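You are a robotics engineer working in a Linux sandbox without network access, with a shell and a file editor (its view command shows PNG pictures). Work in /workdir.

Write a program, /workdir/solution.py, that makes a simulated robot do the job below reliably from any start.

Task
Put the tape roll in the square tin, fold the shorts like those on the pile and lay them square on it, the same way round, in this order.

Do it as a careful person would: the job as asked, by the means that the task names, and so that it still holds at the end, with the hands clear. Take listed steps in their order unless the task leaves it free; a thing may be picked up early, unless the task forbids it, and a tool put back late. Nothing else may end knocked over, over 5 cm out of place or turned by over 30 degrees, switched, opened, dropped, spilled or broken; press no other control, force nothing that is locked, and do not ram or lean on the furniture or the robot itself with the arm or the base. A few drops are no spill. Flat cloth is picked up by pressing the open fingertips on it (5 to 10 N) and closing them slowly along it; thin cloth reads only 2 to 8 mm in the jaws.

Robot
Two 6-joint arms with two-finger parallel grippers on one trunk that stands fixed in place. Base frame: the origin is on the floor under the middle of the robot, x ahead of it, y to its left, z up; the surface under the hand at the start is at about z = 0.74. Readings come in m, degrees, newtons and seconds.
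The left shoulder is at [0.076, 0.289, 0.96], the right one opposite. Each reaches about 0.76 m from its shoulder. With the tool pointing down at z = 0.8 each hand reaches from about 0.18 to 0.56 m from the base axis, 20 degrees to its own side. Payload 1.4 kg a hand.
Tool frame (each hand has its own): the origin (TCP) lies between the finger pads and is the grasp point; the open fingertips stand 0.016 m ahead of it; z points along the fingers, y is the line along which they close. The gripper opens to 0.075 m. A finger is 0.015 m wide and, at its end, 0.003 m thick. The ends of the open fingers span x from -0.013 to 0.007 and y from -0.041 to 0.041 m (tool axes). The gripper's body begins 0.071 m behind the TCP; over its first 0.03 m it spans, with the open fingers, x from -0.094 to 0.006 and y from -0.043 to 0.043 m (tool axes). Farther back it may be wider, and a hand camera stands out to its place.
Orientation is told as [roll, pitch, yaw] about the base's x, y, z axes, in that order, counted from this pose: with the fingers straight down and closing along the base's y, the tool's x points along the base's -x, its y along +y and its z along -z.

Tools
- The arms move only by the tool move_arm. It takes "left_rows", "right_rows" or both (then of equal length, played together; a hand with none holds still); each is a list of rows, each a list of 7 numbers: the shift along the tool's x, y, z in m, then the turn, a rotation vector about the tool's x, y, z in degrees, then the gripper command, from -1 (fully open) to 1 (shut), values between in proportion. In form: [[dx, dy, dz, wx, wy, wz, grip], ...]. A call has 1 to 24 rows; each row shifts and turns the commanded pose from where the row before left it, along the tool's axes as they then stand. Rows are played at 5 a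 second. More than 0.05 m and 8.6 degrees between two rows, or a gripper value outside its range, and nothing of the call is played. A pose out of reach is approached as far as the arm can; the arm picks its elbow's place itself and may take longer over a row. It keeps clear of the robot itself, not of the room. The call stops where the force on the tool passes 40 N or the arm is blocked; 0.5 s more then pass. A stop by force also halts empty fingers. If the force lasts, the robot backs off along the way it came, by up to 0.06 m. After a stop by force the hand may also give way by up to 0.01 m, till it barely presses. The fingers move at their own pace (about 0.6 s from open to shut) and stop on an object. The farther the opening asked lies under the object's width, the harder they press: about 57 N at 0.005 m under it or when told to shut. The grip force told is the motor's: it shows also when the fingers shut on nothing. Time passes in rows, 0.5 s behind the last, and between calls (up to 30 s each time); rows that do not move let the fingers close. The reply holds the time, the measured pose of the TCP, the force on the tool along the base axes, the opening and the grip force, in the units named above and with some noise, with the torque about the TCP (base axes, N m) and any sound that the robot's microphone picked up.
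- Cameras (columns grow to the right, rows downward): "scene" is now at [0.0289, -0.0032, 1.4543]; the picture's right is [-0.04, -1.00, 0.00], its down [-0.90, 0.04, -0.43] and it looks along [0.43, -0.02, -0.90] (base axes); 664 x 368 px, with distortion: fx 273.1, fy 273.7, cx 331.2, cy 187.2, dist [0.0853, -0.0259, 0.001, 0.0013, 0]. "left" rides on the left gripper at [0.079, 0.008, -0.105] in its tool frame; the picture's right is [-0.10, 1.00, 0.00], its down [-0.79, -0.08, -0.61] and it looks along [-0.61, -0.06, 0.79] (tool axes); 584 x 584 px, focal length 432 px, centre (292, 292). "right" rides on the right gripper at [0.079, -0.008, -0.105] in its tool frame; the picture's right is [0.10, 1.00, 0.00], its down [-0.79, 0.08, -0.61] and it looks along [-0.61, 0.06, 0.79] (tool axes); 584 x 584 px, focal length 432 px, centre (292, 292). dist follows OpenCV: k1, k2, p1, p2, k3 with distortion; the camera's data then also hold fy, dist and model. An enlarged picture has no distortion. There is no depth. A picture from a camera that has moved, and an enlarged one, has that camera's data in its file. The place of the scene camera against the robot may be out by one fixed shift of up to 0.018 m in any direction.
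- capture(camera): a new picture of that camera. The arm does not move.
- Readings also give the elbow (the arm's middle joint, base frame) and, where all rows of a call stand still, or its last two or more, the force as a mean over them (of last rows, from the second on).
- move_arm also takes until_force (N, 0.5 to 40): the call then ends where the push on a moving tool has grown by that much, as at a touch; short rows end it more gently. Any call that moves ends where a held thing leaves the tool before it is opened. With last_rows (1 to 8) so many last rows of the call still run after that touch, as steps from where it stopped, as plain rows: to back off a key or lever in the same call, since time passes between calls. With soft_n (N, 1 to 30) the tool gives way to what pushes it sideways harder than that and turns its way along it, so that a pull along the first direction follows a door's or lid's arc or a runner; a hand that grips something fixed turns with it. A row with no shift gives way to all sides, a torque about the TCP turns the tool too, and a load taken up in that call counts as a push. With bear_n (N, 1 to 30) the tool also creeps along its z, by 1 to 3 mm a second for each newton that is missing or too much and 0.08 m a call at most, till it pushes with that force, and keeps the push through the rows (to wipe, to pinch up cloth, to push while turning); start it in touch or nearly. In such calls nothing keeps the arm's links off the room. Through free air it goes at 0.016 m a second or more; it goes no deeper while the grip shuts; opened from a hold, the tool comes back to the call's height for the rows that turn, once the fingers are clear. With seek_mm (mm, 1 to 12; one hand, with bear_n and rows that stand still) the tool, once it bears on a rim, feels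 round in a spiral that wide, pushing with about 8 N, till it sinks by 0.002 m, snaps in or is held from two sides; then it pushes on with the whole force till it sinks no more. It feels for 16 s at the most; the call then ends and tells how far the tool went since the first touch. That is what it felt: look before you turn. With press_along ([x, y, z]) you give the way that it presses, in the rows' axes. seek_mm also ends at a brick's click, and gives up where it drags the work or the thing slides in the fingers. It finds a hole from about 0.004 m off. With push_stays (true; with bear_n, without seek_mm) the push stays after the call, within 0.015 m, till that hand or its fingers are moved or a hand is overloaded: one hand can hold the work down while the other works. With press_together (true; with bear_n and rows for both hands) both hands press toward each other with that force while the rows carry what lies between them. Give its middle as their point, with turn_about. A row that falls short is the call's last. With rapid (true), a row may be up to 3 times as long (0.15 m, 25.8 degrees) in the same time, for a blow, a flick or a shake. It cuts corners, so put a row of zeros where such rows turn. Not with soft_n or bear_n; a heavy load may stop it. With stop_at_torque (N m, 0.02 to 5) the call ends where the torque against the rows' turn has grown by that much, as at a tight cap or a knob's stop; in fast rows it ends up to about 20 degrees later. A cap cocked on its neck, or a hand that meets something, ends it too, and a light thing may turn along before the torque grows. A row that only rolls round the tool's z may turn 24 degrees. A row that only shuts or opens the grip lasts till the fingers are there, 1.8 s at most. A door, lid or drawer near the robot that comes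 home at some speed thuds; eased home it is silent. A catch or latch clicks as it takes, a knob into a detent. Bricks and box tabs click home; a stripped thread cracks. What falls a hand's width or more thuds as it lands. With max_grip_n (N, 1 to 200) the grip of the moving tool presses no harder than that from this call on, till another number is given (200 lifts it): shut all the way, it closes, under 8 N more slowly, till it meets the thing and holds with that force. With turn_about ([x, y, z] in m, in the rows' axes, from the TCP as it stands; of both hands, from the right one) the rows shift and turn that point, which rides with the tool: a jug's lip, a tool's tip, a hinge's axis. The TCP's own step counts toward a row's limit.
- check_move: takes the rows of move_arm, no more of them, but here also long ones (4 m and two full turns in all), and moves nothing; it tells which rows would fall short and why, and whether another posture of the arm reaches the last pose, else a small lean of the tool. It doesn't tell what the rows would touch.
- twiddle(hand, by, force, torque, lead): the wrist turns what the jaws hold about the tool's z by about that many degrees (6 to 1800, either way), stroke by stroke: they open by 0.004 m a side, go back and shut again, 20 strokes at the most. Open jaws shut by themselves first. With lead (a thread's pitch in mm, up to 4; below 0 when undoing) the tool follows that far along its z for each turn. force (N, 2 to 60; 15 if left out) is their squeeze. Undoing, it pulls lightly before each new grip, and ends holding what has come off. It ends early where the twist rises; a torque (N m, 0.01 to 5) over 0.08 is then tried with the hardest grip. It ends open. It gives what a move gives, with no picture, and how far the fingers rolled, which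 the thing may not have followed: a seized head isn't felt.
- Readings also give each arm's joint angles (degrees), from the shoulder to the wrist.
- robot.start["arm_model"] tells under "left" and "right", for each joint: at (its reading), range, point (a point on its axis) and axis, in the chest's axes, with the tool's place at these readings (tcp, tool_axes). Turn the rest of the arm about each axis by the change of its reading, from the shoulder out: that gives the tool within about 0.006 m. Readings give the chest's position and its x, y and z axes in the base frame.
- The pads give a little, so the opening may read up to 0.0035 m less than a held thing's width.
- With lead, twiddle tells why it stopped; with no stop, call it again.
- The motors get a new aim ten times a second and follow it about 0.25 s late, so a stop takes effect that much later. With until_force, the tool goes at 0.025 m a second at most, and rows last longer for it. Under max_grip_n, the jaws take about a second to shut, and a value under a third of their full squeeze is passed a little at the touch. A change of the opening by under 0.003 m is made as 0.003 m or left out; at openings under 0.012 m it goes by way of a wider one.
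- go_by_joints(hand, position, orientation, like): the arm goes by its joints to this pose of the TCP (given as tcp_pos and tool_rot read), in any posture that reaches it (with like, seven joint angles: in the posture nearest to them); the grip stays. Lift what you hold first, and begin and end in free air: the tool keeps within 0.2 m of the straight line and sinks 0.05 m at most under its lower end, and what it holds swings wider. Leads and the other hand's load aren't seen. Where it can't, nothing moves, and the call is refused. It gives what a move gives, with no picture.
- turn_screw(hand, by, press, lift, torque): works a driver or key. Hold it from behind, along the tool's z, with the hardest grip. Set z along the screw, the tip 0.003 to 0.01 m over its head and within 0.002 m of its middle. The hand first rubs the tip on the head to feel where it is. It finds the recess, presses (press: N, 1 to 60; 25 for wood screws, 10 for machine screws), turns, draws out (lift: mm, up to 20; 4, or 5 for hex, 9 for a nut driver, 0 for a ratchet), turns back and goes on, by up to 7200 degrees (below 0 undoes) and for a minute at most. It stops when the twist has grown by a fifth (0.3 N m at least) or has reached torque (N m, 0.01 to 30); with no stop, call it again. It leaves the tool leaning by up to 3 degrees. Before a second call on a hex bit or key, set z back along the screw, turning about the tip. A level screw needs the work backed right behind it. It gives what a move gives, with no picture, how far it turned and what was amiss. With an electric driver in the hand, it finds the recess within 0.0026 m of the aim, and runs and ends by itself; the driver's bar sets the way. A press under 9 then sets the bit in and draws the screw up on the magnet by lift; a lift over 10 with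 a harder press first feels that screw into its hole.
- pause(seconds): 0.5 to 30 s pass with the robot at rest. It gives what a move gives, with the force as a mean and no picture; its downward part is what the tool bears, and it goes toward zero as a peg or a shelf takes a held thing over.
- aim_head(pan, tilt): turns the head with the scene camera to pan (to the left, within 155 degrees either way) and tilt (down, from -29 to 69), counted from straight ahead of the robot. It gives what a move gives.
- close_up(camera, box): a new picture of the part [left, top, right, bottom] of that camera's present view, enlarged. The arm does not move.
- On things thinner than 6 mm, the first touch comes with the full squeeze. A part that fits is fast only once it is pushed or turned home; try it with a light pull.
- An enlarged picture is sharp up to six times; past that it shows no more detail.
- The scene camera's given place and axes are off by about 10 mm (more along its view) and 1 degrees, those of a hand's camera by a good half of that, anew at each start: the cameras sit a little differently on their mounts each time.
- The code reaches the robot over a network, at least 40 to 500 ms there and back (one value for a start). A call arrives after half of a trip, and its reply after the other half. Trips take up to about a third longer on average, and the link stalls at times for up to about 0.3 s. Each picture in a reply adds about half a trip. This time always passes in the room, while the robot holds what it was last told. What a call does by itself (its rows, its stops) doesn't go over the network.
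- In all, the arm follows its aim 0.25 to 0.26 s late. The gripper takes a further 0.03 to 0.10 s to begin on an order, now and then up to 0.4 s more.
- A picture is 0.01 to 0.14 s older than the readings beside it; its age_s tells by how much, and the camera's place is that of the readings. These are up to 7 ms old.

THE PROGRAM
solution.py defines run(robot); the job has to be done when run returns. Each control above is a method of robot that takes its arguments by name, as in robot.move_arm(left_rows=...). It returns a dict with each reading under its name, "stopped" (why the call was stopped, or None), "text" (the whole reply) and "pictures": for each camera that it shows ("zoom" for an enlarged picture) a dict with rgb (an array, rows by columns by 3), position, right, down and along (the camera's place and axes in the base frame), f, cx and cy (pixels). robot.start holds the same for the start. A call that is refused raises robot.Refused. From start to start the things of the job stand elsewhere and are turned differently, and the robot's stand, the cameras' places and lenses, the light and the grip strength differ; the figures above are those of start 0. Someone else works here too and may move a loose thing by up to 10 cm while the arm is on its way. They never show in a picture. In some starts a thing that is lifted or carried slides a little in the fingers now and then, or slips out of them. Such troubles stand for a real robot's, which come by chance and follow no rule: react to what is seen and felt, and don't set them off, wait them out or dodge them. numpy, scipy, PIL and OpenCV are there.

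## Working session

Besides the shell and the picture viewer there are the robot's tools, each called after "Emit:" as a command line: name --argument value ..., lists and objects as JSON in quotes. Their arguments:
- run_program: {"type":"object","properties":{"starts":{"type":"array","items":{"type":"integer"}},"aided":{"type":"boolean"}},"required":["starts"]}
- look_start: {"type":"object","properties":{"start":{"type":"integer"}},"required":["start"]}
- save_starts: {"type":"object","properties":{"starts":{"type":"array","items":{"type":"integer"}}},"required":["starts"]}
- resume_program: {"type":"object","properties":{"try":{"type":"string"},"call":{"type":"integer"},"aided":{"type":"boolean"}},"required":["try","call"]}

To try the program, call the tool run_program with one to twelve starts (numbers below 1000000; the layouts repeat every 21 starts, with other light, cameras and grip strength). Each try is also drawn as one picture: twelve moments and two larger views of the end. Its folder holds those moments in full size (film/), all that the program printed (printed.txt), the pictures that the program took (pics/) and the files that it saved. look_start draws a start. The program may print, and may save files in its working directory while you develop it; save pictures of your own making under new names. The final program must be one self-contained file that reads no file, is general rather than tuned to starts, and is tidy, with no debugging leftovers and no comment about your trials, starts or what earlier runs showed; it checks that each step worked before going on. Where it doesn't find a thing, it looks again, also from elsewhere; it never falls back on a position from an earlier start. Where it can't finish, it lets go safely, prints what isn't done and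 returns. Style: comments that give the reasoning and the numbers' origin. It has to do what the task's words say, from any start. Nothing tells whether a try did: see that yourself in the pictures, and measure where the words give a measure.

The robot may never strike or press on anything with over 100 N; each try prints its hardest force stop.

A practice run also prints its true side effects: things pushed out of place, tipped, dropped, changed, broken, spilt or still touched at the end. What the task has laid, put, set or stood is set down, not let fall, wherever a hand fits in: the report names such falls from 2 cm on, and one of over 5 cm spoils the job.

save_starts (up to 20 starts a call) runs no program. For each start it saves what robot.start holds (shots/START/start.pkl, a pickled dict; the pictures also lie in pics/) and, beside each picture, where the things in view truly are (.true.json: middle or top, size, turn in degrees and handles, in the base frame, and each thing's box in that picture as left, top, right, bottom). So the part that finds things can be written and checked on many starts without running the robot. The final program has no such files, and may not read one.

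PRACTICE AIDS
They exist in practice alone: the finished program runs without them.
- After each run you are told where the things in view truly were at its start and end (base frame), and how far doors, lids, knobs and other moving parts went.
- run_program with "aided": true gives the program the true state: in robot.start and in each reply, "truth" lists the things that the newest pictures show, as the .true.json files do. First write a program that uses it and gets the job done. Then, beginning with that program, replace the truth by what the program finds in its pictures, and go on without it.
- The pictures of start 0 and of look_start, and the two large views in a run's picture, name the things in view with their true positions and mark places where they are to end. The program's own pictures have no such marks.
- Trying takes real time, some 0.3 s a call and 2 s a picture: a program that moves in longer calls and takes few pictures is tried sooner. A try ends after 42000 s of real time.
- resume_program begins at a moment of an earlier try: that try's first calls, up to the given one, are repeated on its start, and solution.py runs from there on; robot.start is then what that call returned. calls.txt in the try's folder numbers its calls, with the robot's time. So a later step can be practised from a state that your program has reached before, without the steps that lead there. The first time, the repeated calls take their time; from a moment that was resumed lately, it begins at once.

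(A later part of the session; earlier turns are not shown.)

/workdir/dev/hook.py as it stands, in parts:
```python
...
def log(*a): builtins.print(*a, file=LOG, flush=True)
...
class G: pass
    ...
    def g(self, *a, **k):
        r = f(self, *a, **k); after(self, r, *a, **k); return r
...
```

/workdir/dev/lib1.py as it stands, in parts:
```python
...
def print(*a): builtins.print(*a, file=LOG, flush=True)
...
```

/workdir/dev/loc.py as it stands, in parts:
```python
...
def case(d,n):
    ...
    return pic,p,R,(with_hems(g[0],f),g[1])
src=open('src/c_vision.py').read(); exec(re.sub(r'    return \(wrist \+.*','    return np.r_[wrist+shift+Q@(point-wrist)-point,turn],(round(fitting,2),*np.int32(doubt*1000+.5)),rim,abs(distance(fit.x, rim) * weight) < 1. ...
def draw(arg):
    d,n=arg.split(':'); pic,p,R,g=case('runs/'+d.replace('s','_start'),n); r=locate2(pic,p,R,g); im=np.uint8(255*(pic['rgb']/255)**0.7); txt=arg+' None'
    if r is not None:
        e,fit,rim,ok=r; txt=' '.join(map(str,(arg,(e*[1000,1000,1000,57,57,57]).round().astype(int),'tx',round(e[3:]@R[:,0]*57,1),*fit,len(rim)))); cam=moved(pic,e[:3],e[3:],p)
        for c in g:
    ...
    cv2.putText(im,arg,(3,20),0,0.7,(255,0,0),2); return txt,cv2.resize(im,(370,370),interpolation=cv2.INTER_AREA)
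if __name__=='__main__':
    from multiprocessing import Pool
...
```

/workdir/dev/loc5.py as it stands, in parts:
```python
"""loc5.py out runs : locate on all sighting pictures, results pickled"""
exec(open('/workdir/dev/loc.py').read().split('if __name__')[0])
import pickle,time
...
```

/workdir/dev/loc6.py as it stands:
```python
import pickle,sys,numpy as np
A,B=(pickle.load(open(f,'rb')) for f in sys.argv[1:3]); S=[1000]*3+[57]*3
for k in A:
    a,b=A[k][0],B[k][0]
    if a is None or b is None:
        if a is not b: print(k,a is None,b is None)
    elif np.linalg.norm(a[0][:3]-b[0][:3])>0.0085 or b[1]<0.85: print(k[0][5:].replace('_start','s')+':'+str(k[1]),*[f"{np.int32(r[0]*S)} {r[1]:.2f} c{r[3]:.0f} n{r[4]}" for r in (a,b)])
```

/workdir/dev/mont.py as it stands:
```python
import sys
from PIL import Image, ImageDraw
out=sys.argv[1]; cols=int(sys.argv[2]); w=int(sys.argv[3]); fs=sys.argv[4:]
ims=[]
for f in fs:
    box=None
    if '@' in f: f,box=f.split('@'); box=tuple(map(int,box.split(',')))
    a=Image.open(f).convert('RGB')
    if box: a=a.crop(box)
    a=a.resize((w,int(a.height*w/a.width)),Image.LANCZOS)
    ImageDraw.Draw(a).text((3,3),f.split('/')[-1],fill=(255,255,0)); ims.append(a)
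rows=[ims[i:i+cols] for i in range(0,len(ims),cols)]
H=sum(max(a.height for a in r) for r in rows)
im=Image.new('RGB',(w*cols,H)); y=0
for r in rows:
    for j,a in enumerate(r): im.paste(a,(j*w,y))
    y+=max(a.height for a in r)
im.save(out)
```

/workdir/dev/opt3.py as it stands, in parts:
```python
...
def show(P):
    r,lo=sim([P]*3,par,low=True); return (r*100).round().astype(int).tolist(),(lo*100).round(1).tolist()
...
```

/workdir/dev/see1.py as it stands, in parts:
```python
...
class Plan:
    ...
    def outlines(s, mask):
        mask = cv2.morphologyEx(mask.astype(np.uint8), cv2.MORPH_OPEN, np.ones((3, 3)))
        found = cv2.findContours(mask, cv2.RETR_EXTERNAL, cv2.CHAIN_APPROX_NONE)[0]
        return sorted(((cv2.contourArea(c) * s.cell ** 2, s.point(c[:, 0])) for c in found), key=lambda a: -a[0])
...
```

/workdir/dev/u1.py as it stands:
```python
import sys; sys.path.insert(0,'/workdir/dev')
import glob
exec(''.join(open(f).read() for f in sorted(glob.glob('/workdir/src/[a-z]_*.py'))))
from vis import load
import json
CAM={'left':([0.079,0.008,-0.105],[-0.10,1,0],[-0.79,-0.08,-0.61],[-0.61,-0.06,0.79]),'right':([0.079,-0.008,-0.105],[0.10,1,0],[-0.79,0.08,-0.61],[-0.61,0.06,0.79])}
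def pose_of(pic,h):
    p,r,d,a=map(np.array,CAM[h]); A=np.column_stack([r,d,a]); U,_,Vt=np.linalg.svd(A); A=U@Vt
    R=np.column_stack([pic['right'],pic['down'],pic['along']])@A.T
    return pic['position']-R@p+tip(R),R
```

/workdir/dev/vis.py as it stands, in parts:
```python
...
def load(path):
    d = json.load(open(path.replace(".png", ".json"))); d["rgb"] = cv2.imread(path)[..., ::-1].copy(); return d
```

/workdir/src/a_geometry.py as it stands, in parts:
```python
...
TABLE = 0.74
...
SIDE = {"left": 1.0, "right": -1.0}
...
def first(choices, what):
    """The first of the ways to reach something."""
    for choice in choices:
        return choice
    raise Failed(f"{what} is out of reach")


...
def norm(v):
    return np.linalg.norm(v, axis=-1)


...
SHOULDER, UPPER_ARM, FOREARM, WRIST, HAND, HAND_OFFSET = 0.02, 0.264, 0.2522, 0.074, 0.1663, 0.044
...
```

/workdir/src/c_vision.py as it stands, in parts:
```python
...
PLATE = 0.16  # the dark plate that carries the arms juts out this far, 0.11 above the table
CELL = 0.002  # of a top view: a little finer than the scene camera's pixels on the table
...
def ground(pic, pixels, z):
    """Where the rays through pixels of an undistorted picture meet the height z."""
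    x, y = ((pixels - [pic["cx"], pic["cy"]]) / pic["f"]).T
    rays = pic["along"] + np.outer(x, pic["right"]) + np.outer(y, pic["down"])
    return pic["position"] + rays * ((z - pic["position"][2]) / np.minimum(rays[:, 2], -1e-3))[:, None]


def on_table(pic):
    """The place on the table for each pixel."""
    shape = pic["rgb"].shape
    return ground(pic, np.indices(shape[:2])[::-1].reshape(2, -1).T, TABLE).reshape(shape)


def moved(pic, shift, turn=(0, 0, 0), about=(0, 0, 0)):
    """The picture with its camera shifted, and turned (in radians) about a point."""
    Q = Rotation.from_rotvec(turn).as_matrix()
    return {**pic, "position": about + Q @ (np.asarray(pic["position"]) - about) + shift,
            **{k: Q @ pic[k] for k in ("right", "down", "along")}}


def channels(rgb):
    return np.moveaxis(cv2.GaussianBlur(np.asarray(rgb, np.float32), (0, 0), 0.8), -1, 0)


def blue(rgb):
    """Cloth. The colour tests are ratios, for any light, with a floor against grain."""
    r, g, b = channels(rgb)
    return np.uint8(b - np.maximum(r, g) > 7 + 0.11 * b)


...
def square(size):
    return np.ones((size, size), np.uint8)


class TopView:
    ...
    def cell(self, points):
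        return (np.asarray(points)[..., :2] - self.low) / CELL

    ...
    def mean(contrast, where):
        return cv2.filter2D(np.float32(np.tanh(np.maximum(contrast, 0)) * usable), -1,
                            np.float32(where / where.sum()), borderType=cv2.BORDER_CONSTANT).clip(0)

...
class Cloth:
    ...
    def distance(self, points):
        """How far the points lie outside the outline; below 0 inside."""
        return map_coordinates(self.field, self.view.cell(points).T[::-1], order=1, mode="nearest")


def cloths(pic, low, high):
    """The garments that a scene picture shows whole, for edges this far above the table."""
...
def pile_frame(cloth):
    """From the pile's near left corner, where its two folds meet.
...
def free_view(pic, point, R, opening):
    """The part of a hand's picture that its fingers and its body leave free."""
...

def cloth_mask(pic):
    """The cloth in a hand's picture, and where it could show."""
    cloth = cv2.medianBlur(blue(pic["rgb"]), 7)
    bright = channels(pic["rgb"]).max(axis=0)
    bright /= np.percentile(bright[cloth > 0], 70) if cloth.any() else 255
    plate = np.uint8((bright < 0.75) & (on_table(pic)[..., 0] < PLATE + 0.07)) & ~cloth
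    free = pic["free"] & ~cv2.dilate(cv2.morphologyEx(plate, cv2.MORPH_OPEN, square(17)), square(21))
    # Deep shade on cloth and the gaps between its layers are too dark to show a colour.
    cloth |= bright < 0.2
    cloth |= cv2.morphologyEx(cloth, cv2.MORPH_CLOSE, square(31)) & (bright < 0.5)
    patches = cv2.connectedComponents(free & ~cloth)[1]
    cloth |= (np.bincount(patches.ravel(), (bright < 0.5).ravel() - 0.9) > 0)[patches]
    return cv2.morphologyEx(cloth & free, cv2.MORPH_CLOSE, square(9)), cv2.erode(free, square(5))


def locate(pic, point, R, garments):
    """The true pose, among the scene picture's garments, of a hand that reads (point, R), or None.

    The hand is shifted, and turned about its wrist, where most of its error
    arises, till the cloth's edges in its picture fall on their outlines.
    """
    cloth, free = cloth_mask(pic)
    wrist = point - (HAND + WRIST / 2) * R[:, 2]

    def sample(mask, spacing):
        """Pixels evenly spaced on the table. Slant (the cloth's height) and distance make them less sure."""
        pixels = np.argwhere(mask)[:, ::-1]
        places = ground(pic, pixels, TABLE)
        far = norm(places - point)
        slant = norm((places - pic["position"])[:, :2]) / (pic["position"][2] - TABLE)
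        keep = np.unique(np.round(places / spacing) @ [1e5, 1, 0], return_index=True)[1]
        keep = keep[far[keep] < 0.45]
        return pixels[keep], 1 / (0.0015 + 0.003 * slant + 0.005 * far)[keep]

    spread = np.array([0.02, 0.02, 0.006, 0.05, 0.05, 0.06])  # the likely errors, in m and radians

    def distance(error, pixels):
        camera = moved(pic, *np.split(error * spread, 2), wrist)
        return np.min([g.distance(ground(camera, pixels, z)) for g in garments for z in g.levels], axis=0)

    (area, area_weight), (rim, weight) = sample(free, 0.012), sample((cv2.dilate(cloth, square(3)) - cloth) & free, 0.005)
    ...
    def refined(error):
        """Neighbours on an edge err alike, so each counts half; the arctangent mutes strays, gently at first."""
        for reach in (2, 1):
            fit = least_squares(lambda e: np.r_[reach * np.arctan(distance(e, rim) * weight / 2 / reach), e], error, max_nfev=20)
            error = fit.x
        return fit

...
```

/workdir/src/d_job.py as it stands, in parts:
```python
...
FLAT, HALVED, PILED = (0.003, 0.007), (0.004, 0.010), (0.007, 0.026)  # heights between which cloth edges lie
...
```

View /workdir/m0.png

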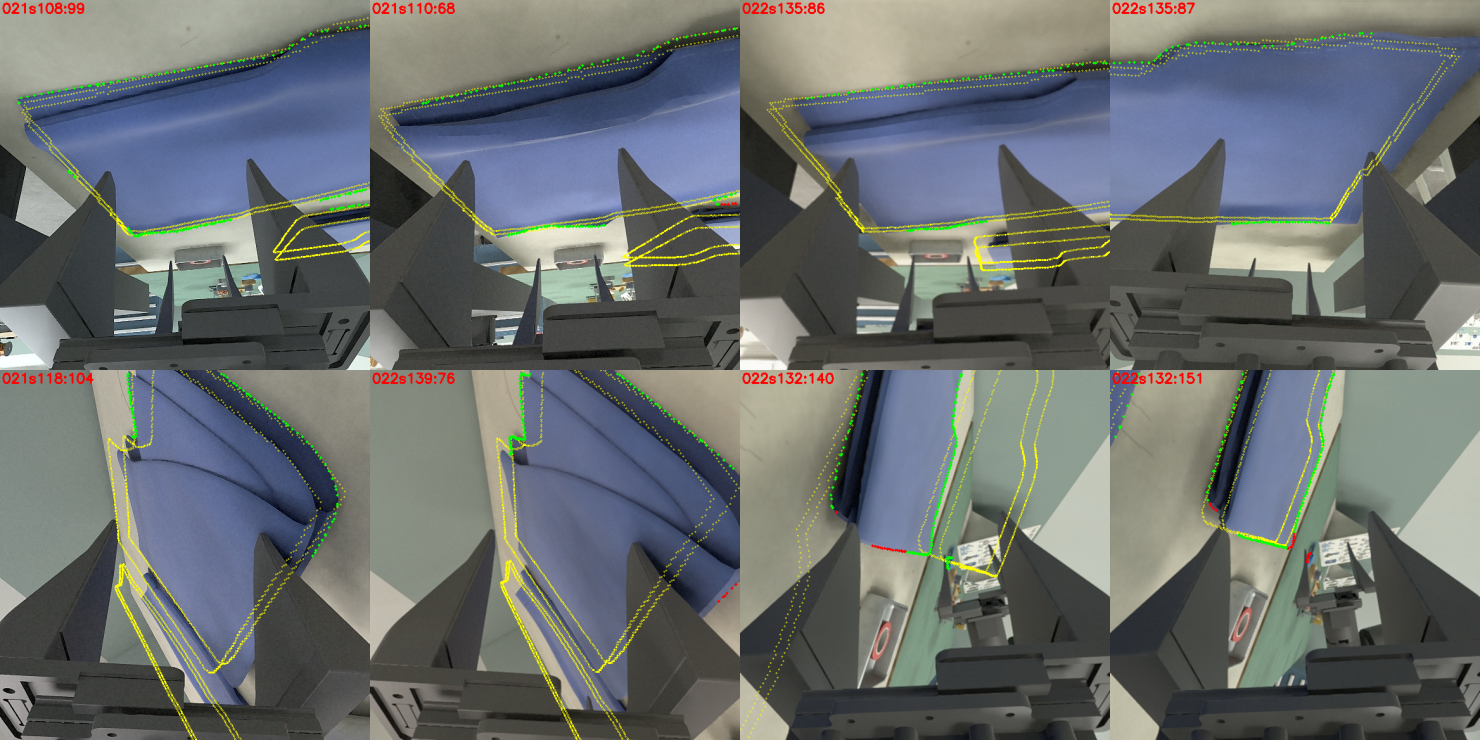

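```bash
cd /workdir && python - <<'EOF'
p='/workdir/src/c_vision.py'; s=open(p).read()
a=s.index('def cloth_mask')
s=s[:a]+'''def cloth_mask(pic):
    """The cloth in a hand's picture, and where it could show."""
    cloth = cv2.medianBlur(blue(pic["rgb"]), 7)
    bright = channels(pic["rgb"]).max(axis=0)
    bright /= np.percentile(bright[cloth > 0], 70) if cloth.any() else 255
    plate = np.uint8((bright < 0.7) & (on_table(pic)[..., 0] < PLATE + (0.07 if pic["position"][0] < PLATE + 0.04 else -0.04))) & ~cloth
    free = pic["free"] & ~cv2.dilate(cv2.morphologyEx(plate, cv2.MORPH_OPEN, square(17)), square(21))
    # Deep shade on cloth and the gaps between its layers are too dark to show a colour.
    cloth |= (bright < 0.2) & cv2.dilate(cloth, square(61))
    cloth |= cv2.morphologyEx(cloth, cv2.MORPH_CLOSE, square(31)) & (bright < 0.5)
    patches = cv2.connectedComponents(free & ~cloth)[1]
    cloth |= (np.bincount(patches.ravel(), (bright < 0.5).ravel() - 0.9) > 0)[patches]
    patches = cv2.connectedComponents(cv2.morphologyEx(cloth & free, cv2.MORPH_CLOSE, square(9)))[1]
    large = np.bincount(patches.ravel(), blue(pic["rgb"]).ravel()) > 2000  # not the blue specks about the room
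    return np.uint8(large[patches] & (patches > 0)), cv2.erode(free, square(5))


def locate(pic, point, R, garments, likely=(0.02, 0.02, 0.009, 0.045, 0.045, 0.055)):
    """The true pose, among the scene picture's garments, of a hand that reads (point, R), or None.

    The hand is shifted, and turned about its wrist, where most of its error
    arises, till the cloth's edges in its picture fall on their outlines.
    The likely sizes of shift and turn are in m and radians.
    """
    cloth, free = cloth_mask(pic)
    wrist = point - (HAND + WRIST / 2) * R[:, 2]

    def sample(mask, spacing):
        pixels = np.argwhere(mask)[:, ::-1]
        return pixels[np.unique(pixels // spacing @ [1000, 1], return_index=True)[1]]

    def distance(error, pixels):
        """From the outlines, against the doubt that grows with slant (for the cloth's height) and range."""
        camera = moved(pic, *np.split(error * likely, 2), wrist)
        rays = ground(camera, pixels, TABLE) - camera["position"]
        doubt = 0.001 + 0.003 * norm(rays[:, :2]) / abs(rays[:, 2]) + 0.005 * np.minimum(norm(rays), 0.6)
        return np.min([g.distance(ground(camera, pixels, z)) for g in garments for z in g.levels], axis=0) / doubt

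    area, rim = sample(free, 20), sample((cv2.dilate(cloth, square(3)) - cloth) & free, 10)
    if len(rim) < 25:
        return None
    sign = np.where(cloth[area[:, 1], area[:, 0]], 1, -1)

    def refined(error):
        """Neighbours on an edge err alike, so each counts half; the arctangent mutes strays, gently at first."""
        for reach in (2, 1):
            fit = least_squares(lambda e: np.r_[reach * np.arctan(distance(e, rim) / 2 / reach), e], error, max_nfev=20)
            error = fit.x
        return fit

    # An outline with steps in it nearly fits in several ways, so the best of many guesses are all followed up.
    guesses = sorted(np.random.default_rng(0).normal(size=(400, 6)) * [1.5, 1.5, 1, 1, 1, 1],
                     key=lambda error: np.clip(distance(error, area) * sign, 0, 3).sum() + error @ error)
    fit = min(map(refined, guesses[:12]), key=lambda f: f.cost)
    shift, turn = np.split(fit.x * likely, 2)
    Q = Rotation.from_rotvec(turn).as_matrix()
    fitting = np.mean(abs(distance(fit.x, rim)) < 1.5)
    effect = np.c_[np.eye(3), np.cross(np.eye(3), point - wrist).T] * likely
    unsure = np.sqrt(np.diag(effect @ np.linalg.inv(fit.jac.T @ fit.jac) @ effect.T))  # large along a lone straight edge
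    return (wrist + shift + Q @ (point - wrist), Q @ R) if fitting > 0.7 and unsure.max() < 0.009 else None
'''
s=s.replace('''        return map_coordinates(self.field, self.view.cell(points).T[::-1], order=1, mode="nearest")''','''        cells = self.view.cell(points)[:, ::-1]
        within = np.clip(cells, 0, np.array(self.field.shape) - 1)
        return map_coordinates(self.field, within.T, order=1) + norm(cells - within) * CELL''')
open(p,'w').write(s)
for p in ('dev/loc.py','dev/loc5.py'):
    s=open('/workdir/'+p).read().replace('doubt','unsure').replace(' * weight','')
    open('/workdir/'+p,'w').write(s)
EOF
export OMP_NUM_THREADS=1 OPENBLAS_NUM_THREADS=1; python dev/loc5.py /tmp/l_new.pkl 021,022;  python dev/loc6.py /tmp/l_old.pkl /tmp/l_new.pkl | tr -s ' '; python dev/loc.py 021s108:99 021s110:68 022s135:86 022s135:87 021s118:104 022s139:80 022s132:140 022s132:151
```

```text
243 243 time 0.99 fit [0.91 0.94 0.98 1.  ] cost 3.41
021s105:62 [ 6 11 -6 2 0 0] 0.93 c6 n133 [ 0 0 -10 0 1 2] 0.98 c4 n104
021s107:118 [ 8 25 -7 0 1 1] 0.98 c3 n122 [ 10 17 -13 0 3 0] 1.00 c4 n111
021s113:77 [ 1 -24 3 -4 0 2] 0.75 c38 n206 [-1 11 3 -6 0 1] 0.99 c6 n107
021s113:82 [-2 21 4 -6 1 0] 0.98 c15 n282 [-14 14 5 -5 0 0] 0.97 c10 n151
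021s114:70 [-2 34 -7 2 1 1] 1.00 c2 n89 [ 4 21 -17 1 3 0] 0.99 c4 n110
021s117:64 [-2 10 1 -1 1 -1] 0.93 c19 n330 [-9 5 1 -1 1 0] 1.00 c2 n148
021s118:104 [-19 33 -11 -1 2 8] 0.72 c20 n101 [-14 44 -27 2 7 0] 0.98 c12 n108
021s118:119 [-23 -19 -8 -3 2 0] 0.99 c5 n133 [-26 -15 -16 -3 3 0] 0.97 c7 n110
021s124:86 [-10 -3 5 -1 0 0] 0.96 c7 n149 [-15 -10 -1 -2 0 0] 1.00 c4 n97
022s130:67 [ 0 3 16 -2 -2 -3] 1.00 c9 n207 [-8 -1 16 -2 -3 -1] 1.00 c4 n128
022s131:78 [16 10 3 -1 0 -2] 0.99 c9 n264 [ 8 6 4 -1 0 0] 1.00 c3 n110
022s131:89 [21 -4 2 0 0 0] 1.00 c9 n153 [ 24 -12 -7 -2 -2 0] 0.86 c10 n116
022s132:135 [-9 -5 18 -3 -2 2] 0.73 c31 n144 [-7 4 15 -4 -2 0] 0.99 c5 n76
022s132:144 [-6 2 16 1 -6 0] 0.68 c44 n205 [-7 11 21 -4 -2 0] 0.98 c8 n122
022s132:147 [ 5 -9 6 1 -3 -3] 0.55 c61 n192 [-11 1 19 -4 -2 1] 0.97 c5 n78
022s135:76 [-7 20 -8 1 1 0] 1.00 c1 n110 [ -6 13 -14 0 3 0] 1.00 c3 n111
022s135:80 [-11 22 -6 0 1 0] 1.00 c1 n89 [ -3 13 -15 0 3 0] 1.00 c3 n107
022s139:76 [-24 36 -13 0 5 1] 0.86 c19 n148 [-13 42 -22 2 6 0] 0.93 c14 n103
022s143:71 [-9 15 5 -1 -3 1] 0.98 c6 n183 [-17 17 7 -4 -4 1] 0.93 c12 n115
022s144:77 [-2 33 -9 2 1 0] 1.00 c2 n86 [ 3 18 -16 5 1 1] 1.00 c4 n101
022s144:84 [3 9 0 0 0 2] 0.97 c6 n128 [-1 12 -7 1 0 3] 0.99 c4 n106
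021s108:99 [  5 -24   1   0  -3   2] tx -3.3 1.0 2 2 2 122
021s110:68 [12 -8  3  0 -2 -1] tx -1.3 0.97 3 2 2 113
022s135:86 [-9  3 -2 -1  2  2] tx 0.5 0.9 3 2 2 101
022s135:87 [-8 -2 -5  0  1  0] tx -0.9 1.0 2 1 1 108
021s118:104 [-15  44 -27   2   8   1] tx -5.9 0.98 2 2 1 108
022s139:80 [  2  47 -24   2   7   3] tx -5.5 0.98 2 2 1 109
022s132:140 [-2  1 16 -5 -2  0] tx -4.7 0.97 5 4 2 77
022s132:151 [-2  7 18 -5 -2  0] tx -4.3 0.96 4 2 1 92
```

View /workdir/m0.png

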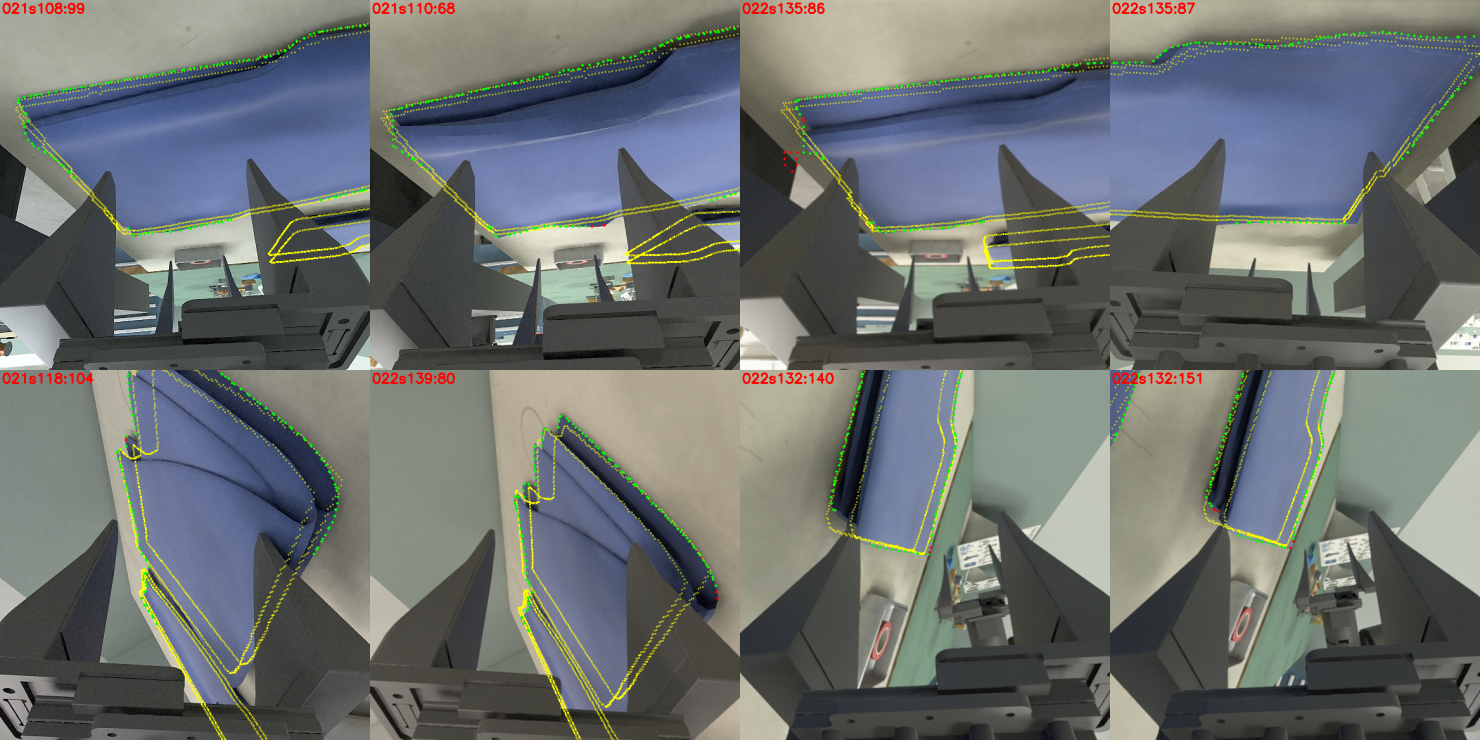

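```bash
cd /workdir && cat > dev/loc7.py <<'EOF'
exec(open('/workdir/dev/loc.py').read().split('if __name__')[0])
import pickle
exec(re.sub(r'    return \(wrist \+.*','    return np.r_[wrist+shift+Q@(point-wrist)-point,turn,fit.cost]',src[src.index('def locate'):]).replace('def locate','def locate2').replace('[:12]','[:4]').replace('(400,','(150,'))
V=[(0.007,0.026),(0.007,0.030),(0.007,0.034),(0.003,0.030),(0.011,0.030)]
def one(a):
    cv2.setNumThreads(1); pic,p,R,g=case(*a); out=[]
    if abs(R[2,1])<0.4: return None
    for v in V: g[1].levels=TABLE+np.array(v); out.append(locate2(pic,p,R,g))
    return R[2,1]>0,out,a
from multiprocessing import Pool
out=[o for o in Pool(2).map(one,list(pickle.load(open('/tmp/l_new.pkl','rb')))) if o]
np.set_printoptions(suppress=True,linewidth=200,precision=1)
for side in (True,False):
    A=np.array([o for s,o,_ in out if s==side])*[1000,1000,1000,57,57,57,1]; print(side,len(A),[a for s,_,a in out if s==side][0])
    for i,v in enumerate(V): print(v,A[:,i].mean(0),A[:,i].std(0))
EOF
export OMP_NUM_THREADS=1 OPENBLAS_NUM_THREADS=1; python dev/loc7.py; ls runs/021_start105/pics | grep -E "06[23]"
```

```text
True 50 ('runs/021_start105', 62)
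(0.007, 0.026) [-2.3  8.7 -1.3 -0.7  0.6 -0.1  4. ] [ 9.9  9.4 10.6  2.9  1.8  0.9  1.6]
(0.007, 0.03) [-3.7 10.9  0.4 -1.2  0.3  0.2  4. ] [ 9.5  9.2 10.9  2.8  1.8  0.9  1.5]
(0.007, 0.034) [-4.9 13.5  2.2 -1.6 -0.   0.3  4.3] [ 9.6  9.3 10.4  3.   1.8  1.   1.5]
(0.003, 0.03) [-4.5 14.3 -0.3 -1.4  0.2  0.3  4.5] [ 9.5  9.7 11.   2.8  1.8  1.   1.4]
(0.011, 0.03) [-2.7  7.9  1.1 -0.9  0.4 -0.   4.3] [ 9.5  9.  11.2  2.9  1.8  0.9  2.3]
False 42 ('runs/021_start105', 63)
(0.007, 0.026) [-6.2 23.  -0.8 -0.4  0.1  0.5  6.2] [ 9.8 13.1  9.1  2.   3.   1.2  3.2]
(0.007, 0.03) [-7.4 21.2  1.7 -0.6 -0.6  0.8  6.8] [ 9.4 13.2  9.4  2.   3.   1.3  3.1]
(0.007, 0.034) [-8.3 19.   4.4 -0.6 -1.1  1.   8. ] [ 9.3 13.8  9.7  1.9  2.8  1.3  3.7]
(0.003, 0.03) [-8.7 17.6  2.4 -0.6 -0.7  0.9  7.2] [ 9.5 13.6  9.6  1.9  2.9  1.2  3.3]
(0.011, 0.03) [-6.  24.8  1.2 -0.6 -0.5  0.7  6.5] [ 9.8 13.1 10.1  2.   2.9  1.2  3.1]
062_left.json
062_left.png
063_right.json
063_right.png
```

```bash
cd /workdir && cat > dev/loc3.py <<'EOF'
"""loc3.py run : locate on the pictures taken with the cloth in hand"""
exec(open('/workdir/dev/loc.py').read().split('if __name__')[0])
import pickle
L=pickle.load(open('/tmp/l_new.pkl','rb')); locate2.__defaults__=((0.015,0.012,0.004,0.02,0.02,0.03),)
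def case(d,n):
    f=glob.glob(f'{d}/pics/{int(n):03d}_*.png')[0]; h=f.split('_')[-1][:-4]; pic=load(f); p,R=pose_of(pic,h)
    m=[l for l in open(d+'/log.txt') if 'mount' in l][0]; m=np.array(eval(eval(m.split('mount')[1])[h[0]]))/1000
    pic=moved(pic,R@m); free=free_view(pic,p,R,0.007)
    e=[L[k][0][0] for k in L if k[0]==d and os.path.exists(f'{d}/pics/{k[1]:03d}_{h}.png') and abs(pose_of(load(f'{d}/pics/{k[1]:03d}_{h}.png'),h)[1][2,1])>0.4][-1]
    pic=moved(pic,e[:3],e[3:],p); p=p+e[:3]; R=Rotation.from_rotvec(e[3:]).as_matrix()@R
    pile=pile_frame(min(cloths(load(sorted(glob.glob(d+'/pics/*scene.png'))[1]),*PILED),key=lambda c:c.area))
    pic['free']=free&((on_table(pic)-p)@pile.u<0.05)
    return pic,p,R,(pile.cloth,)
from multiprocessing import Pool
args=[f"{sys.argv[1]}s{d.split('start')[1]}:{int(sorted(glob.glob(d+f'/pics/*{h}.png'))[-1].split('/')[-1][:3])}" for d in sorted(glob.glob(f'runs/{sys.argv[1]}_start*')) for h in SIDE]
out=Pool(2).map(draw,args); print('\n'.join(t for t,_ in out)); ims=[cv2.resize(i,(250,250),interpolation=cv2.INTER_AREA) for _,i in out]
cv2.imwrite('m0.png',np.vstack([np.hstack(ims[i:i+6]) for i in range(0,len(ims),6)])[...,::-1])
EOF
export OMP_NUM_THREADS=1 OPENBLAS_NUM_THREADS=1; python dev/loc3.py 022 | sed -E 's/022s//; s/ tx [-0-9.]+//' | tr -s ' ' | paste - -
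```

```text
130:100 [ 3 1 1 0 -1 0] 1.0 2 2 1 60	130:101 [ 0 -1 1 0 0 0] 1.0 2 2 3 42
131:111 [ 9 1 0 0 -1 0] 0.98 2 3 2 60	131:112 [ 1 -1 0 0 0 0] 1.0 2 2 3 44
132:186 [-8 -4 -2 0 1 0] 0.98 3 3 2 43	132:187 [1 3 0 0 0 0] 1.0 2 3 3 34
133:118 [7 6 2 0 0 0] 0.9 2 2 2 72	133:119 [ 3 -1 -1 0 0 0] 1.0 3 4 4 35
135:139 [13 9 -1 1 -1 -2] 1.0 3 2 2 56	135:140 None
136:110 [8 2 0 0 0 0] 0.96 2 2 3 57	136:111 [ 2 -3 -1 0 0 -1] 1.0 2 3 4 45
137:107 [ 4 3 2 0 -1 0] 0.97 2 2 2 63	137:108 [ 1 -3 0 0 0 0] 1.0 2 2 3 48
138:106 [7 4 1 0 0 0] 1.0 2 2 1 58	138:107 None
139:118 [7 8 0 0 0 0] 0.98 2 3 2 59	139:119 None
140:109 [9 4 1 1 0 0] 0.93 2 2 1 75	140:110 [ 2 -3 0 0 0 0] 1.0 2 3 4 47
143:111 [21 -2 -2 0 0 -1] 0.91 2 2 2 67	143:112 [13 -2 -1 0 0 0] 1.0 2 2 3 43
144:109 [ 8 7 0 0 -1 0] 0.97 2 2 2 69	144:110 [ 1 -2 0 0 0 0] 1.0 2 3 5 35
```

```bash
cd /workdir && for d in runs/022_start*; do echo -n "${d##*start}: "; grep -E "pick|place|PLAY|stop" $d/log.txt | sed -n '1,/pinch/p' | grep -E "pick|place" | tr -s ' ' | tr '\n' '|'; echo -n " pics "; ls $d/pics | grep png | sed -n '/zoom/q;p' | cut -c5 | tr -d '\n'; echo; done; python dev/mont.py m0.png 7 210 $(ls runs/022_start132/pics/*right.png | sed -n 3,23p)
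```

```text
130:  pick True (390,-122,746) 0.0478| place (365,-301,749) 0.0478 39.8| pics lrsslrsrrrsslls
131:  pick True (337,-171,747) 0.048| place (300,-286,751) 0.048 37.4| pics lrsslrsrrrrrsslllls
132:  pick True (338,-272,747) 0.0485| place (422,-370,821) 0.0485 40.0| pick True (339,-274,746) 0.0485| place (424,-369,820) 0.0485 74.5| pick True (323,-322,746) 0.0492| place (434,-391,750) 0.0492 105.9| pics lrsslrsrrrrrrrrsrrrrrrrrsrrrrssllls
133:  pick True (445,-109,742) 0.0486| place (502,-253,747) 0.0486 39.8| pics lrsslrsrrrrrsslllls
135:  pick True (244,-208,743) 0.0491| place (254,-325,748) 0.0491 42.9| pics lrsslrsrrrrrrrrssllls
136:  pick True (424,-96,743) 0.0495| place (367,-300,747) 0.0495 42.8| pics lrsslrsrrrrrrssllls
137:  pick True (399,-56,746) 0.0482| place (384,-259,751) 0.0481 38.2| pics lrsslrsrrrrsslllls
138:  pick True (345,-150,745) 0.0477| place (475,-316,750) 0.0477 38.2| pics lrsslrsrrrsslls
139:  pick True (363,-110,746) 0.0496| place (374,-379,749) 0.0493 46.0| pics lrsslrsrrrrrrssllls
140:  pick True (364,-197,743) 0.049| place (399,-331,748) 0.049 39.1| pics lrsslrsrrrrrssllls
143:  pick True (323,-205,743) 0.0493| place (272,-338,748) 0.0493 32.4| pics lrsslrsrrrssllls
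144:  pick True (375,-222,748) 0.0484| place (329,-362,751) 0.0484 42.9| pics lrsslrsrrrrsslllls
```

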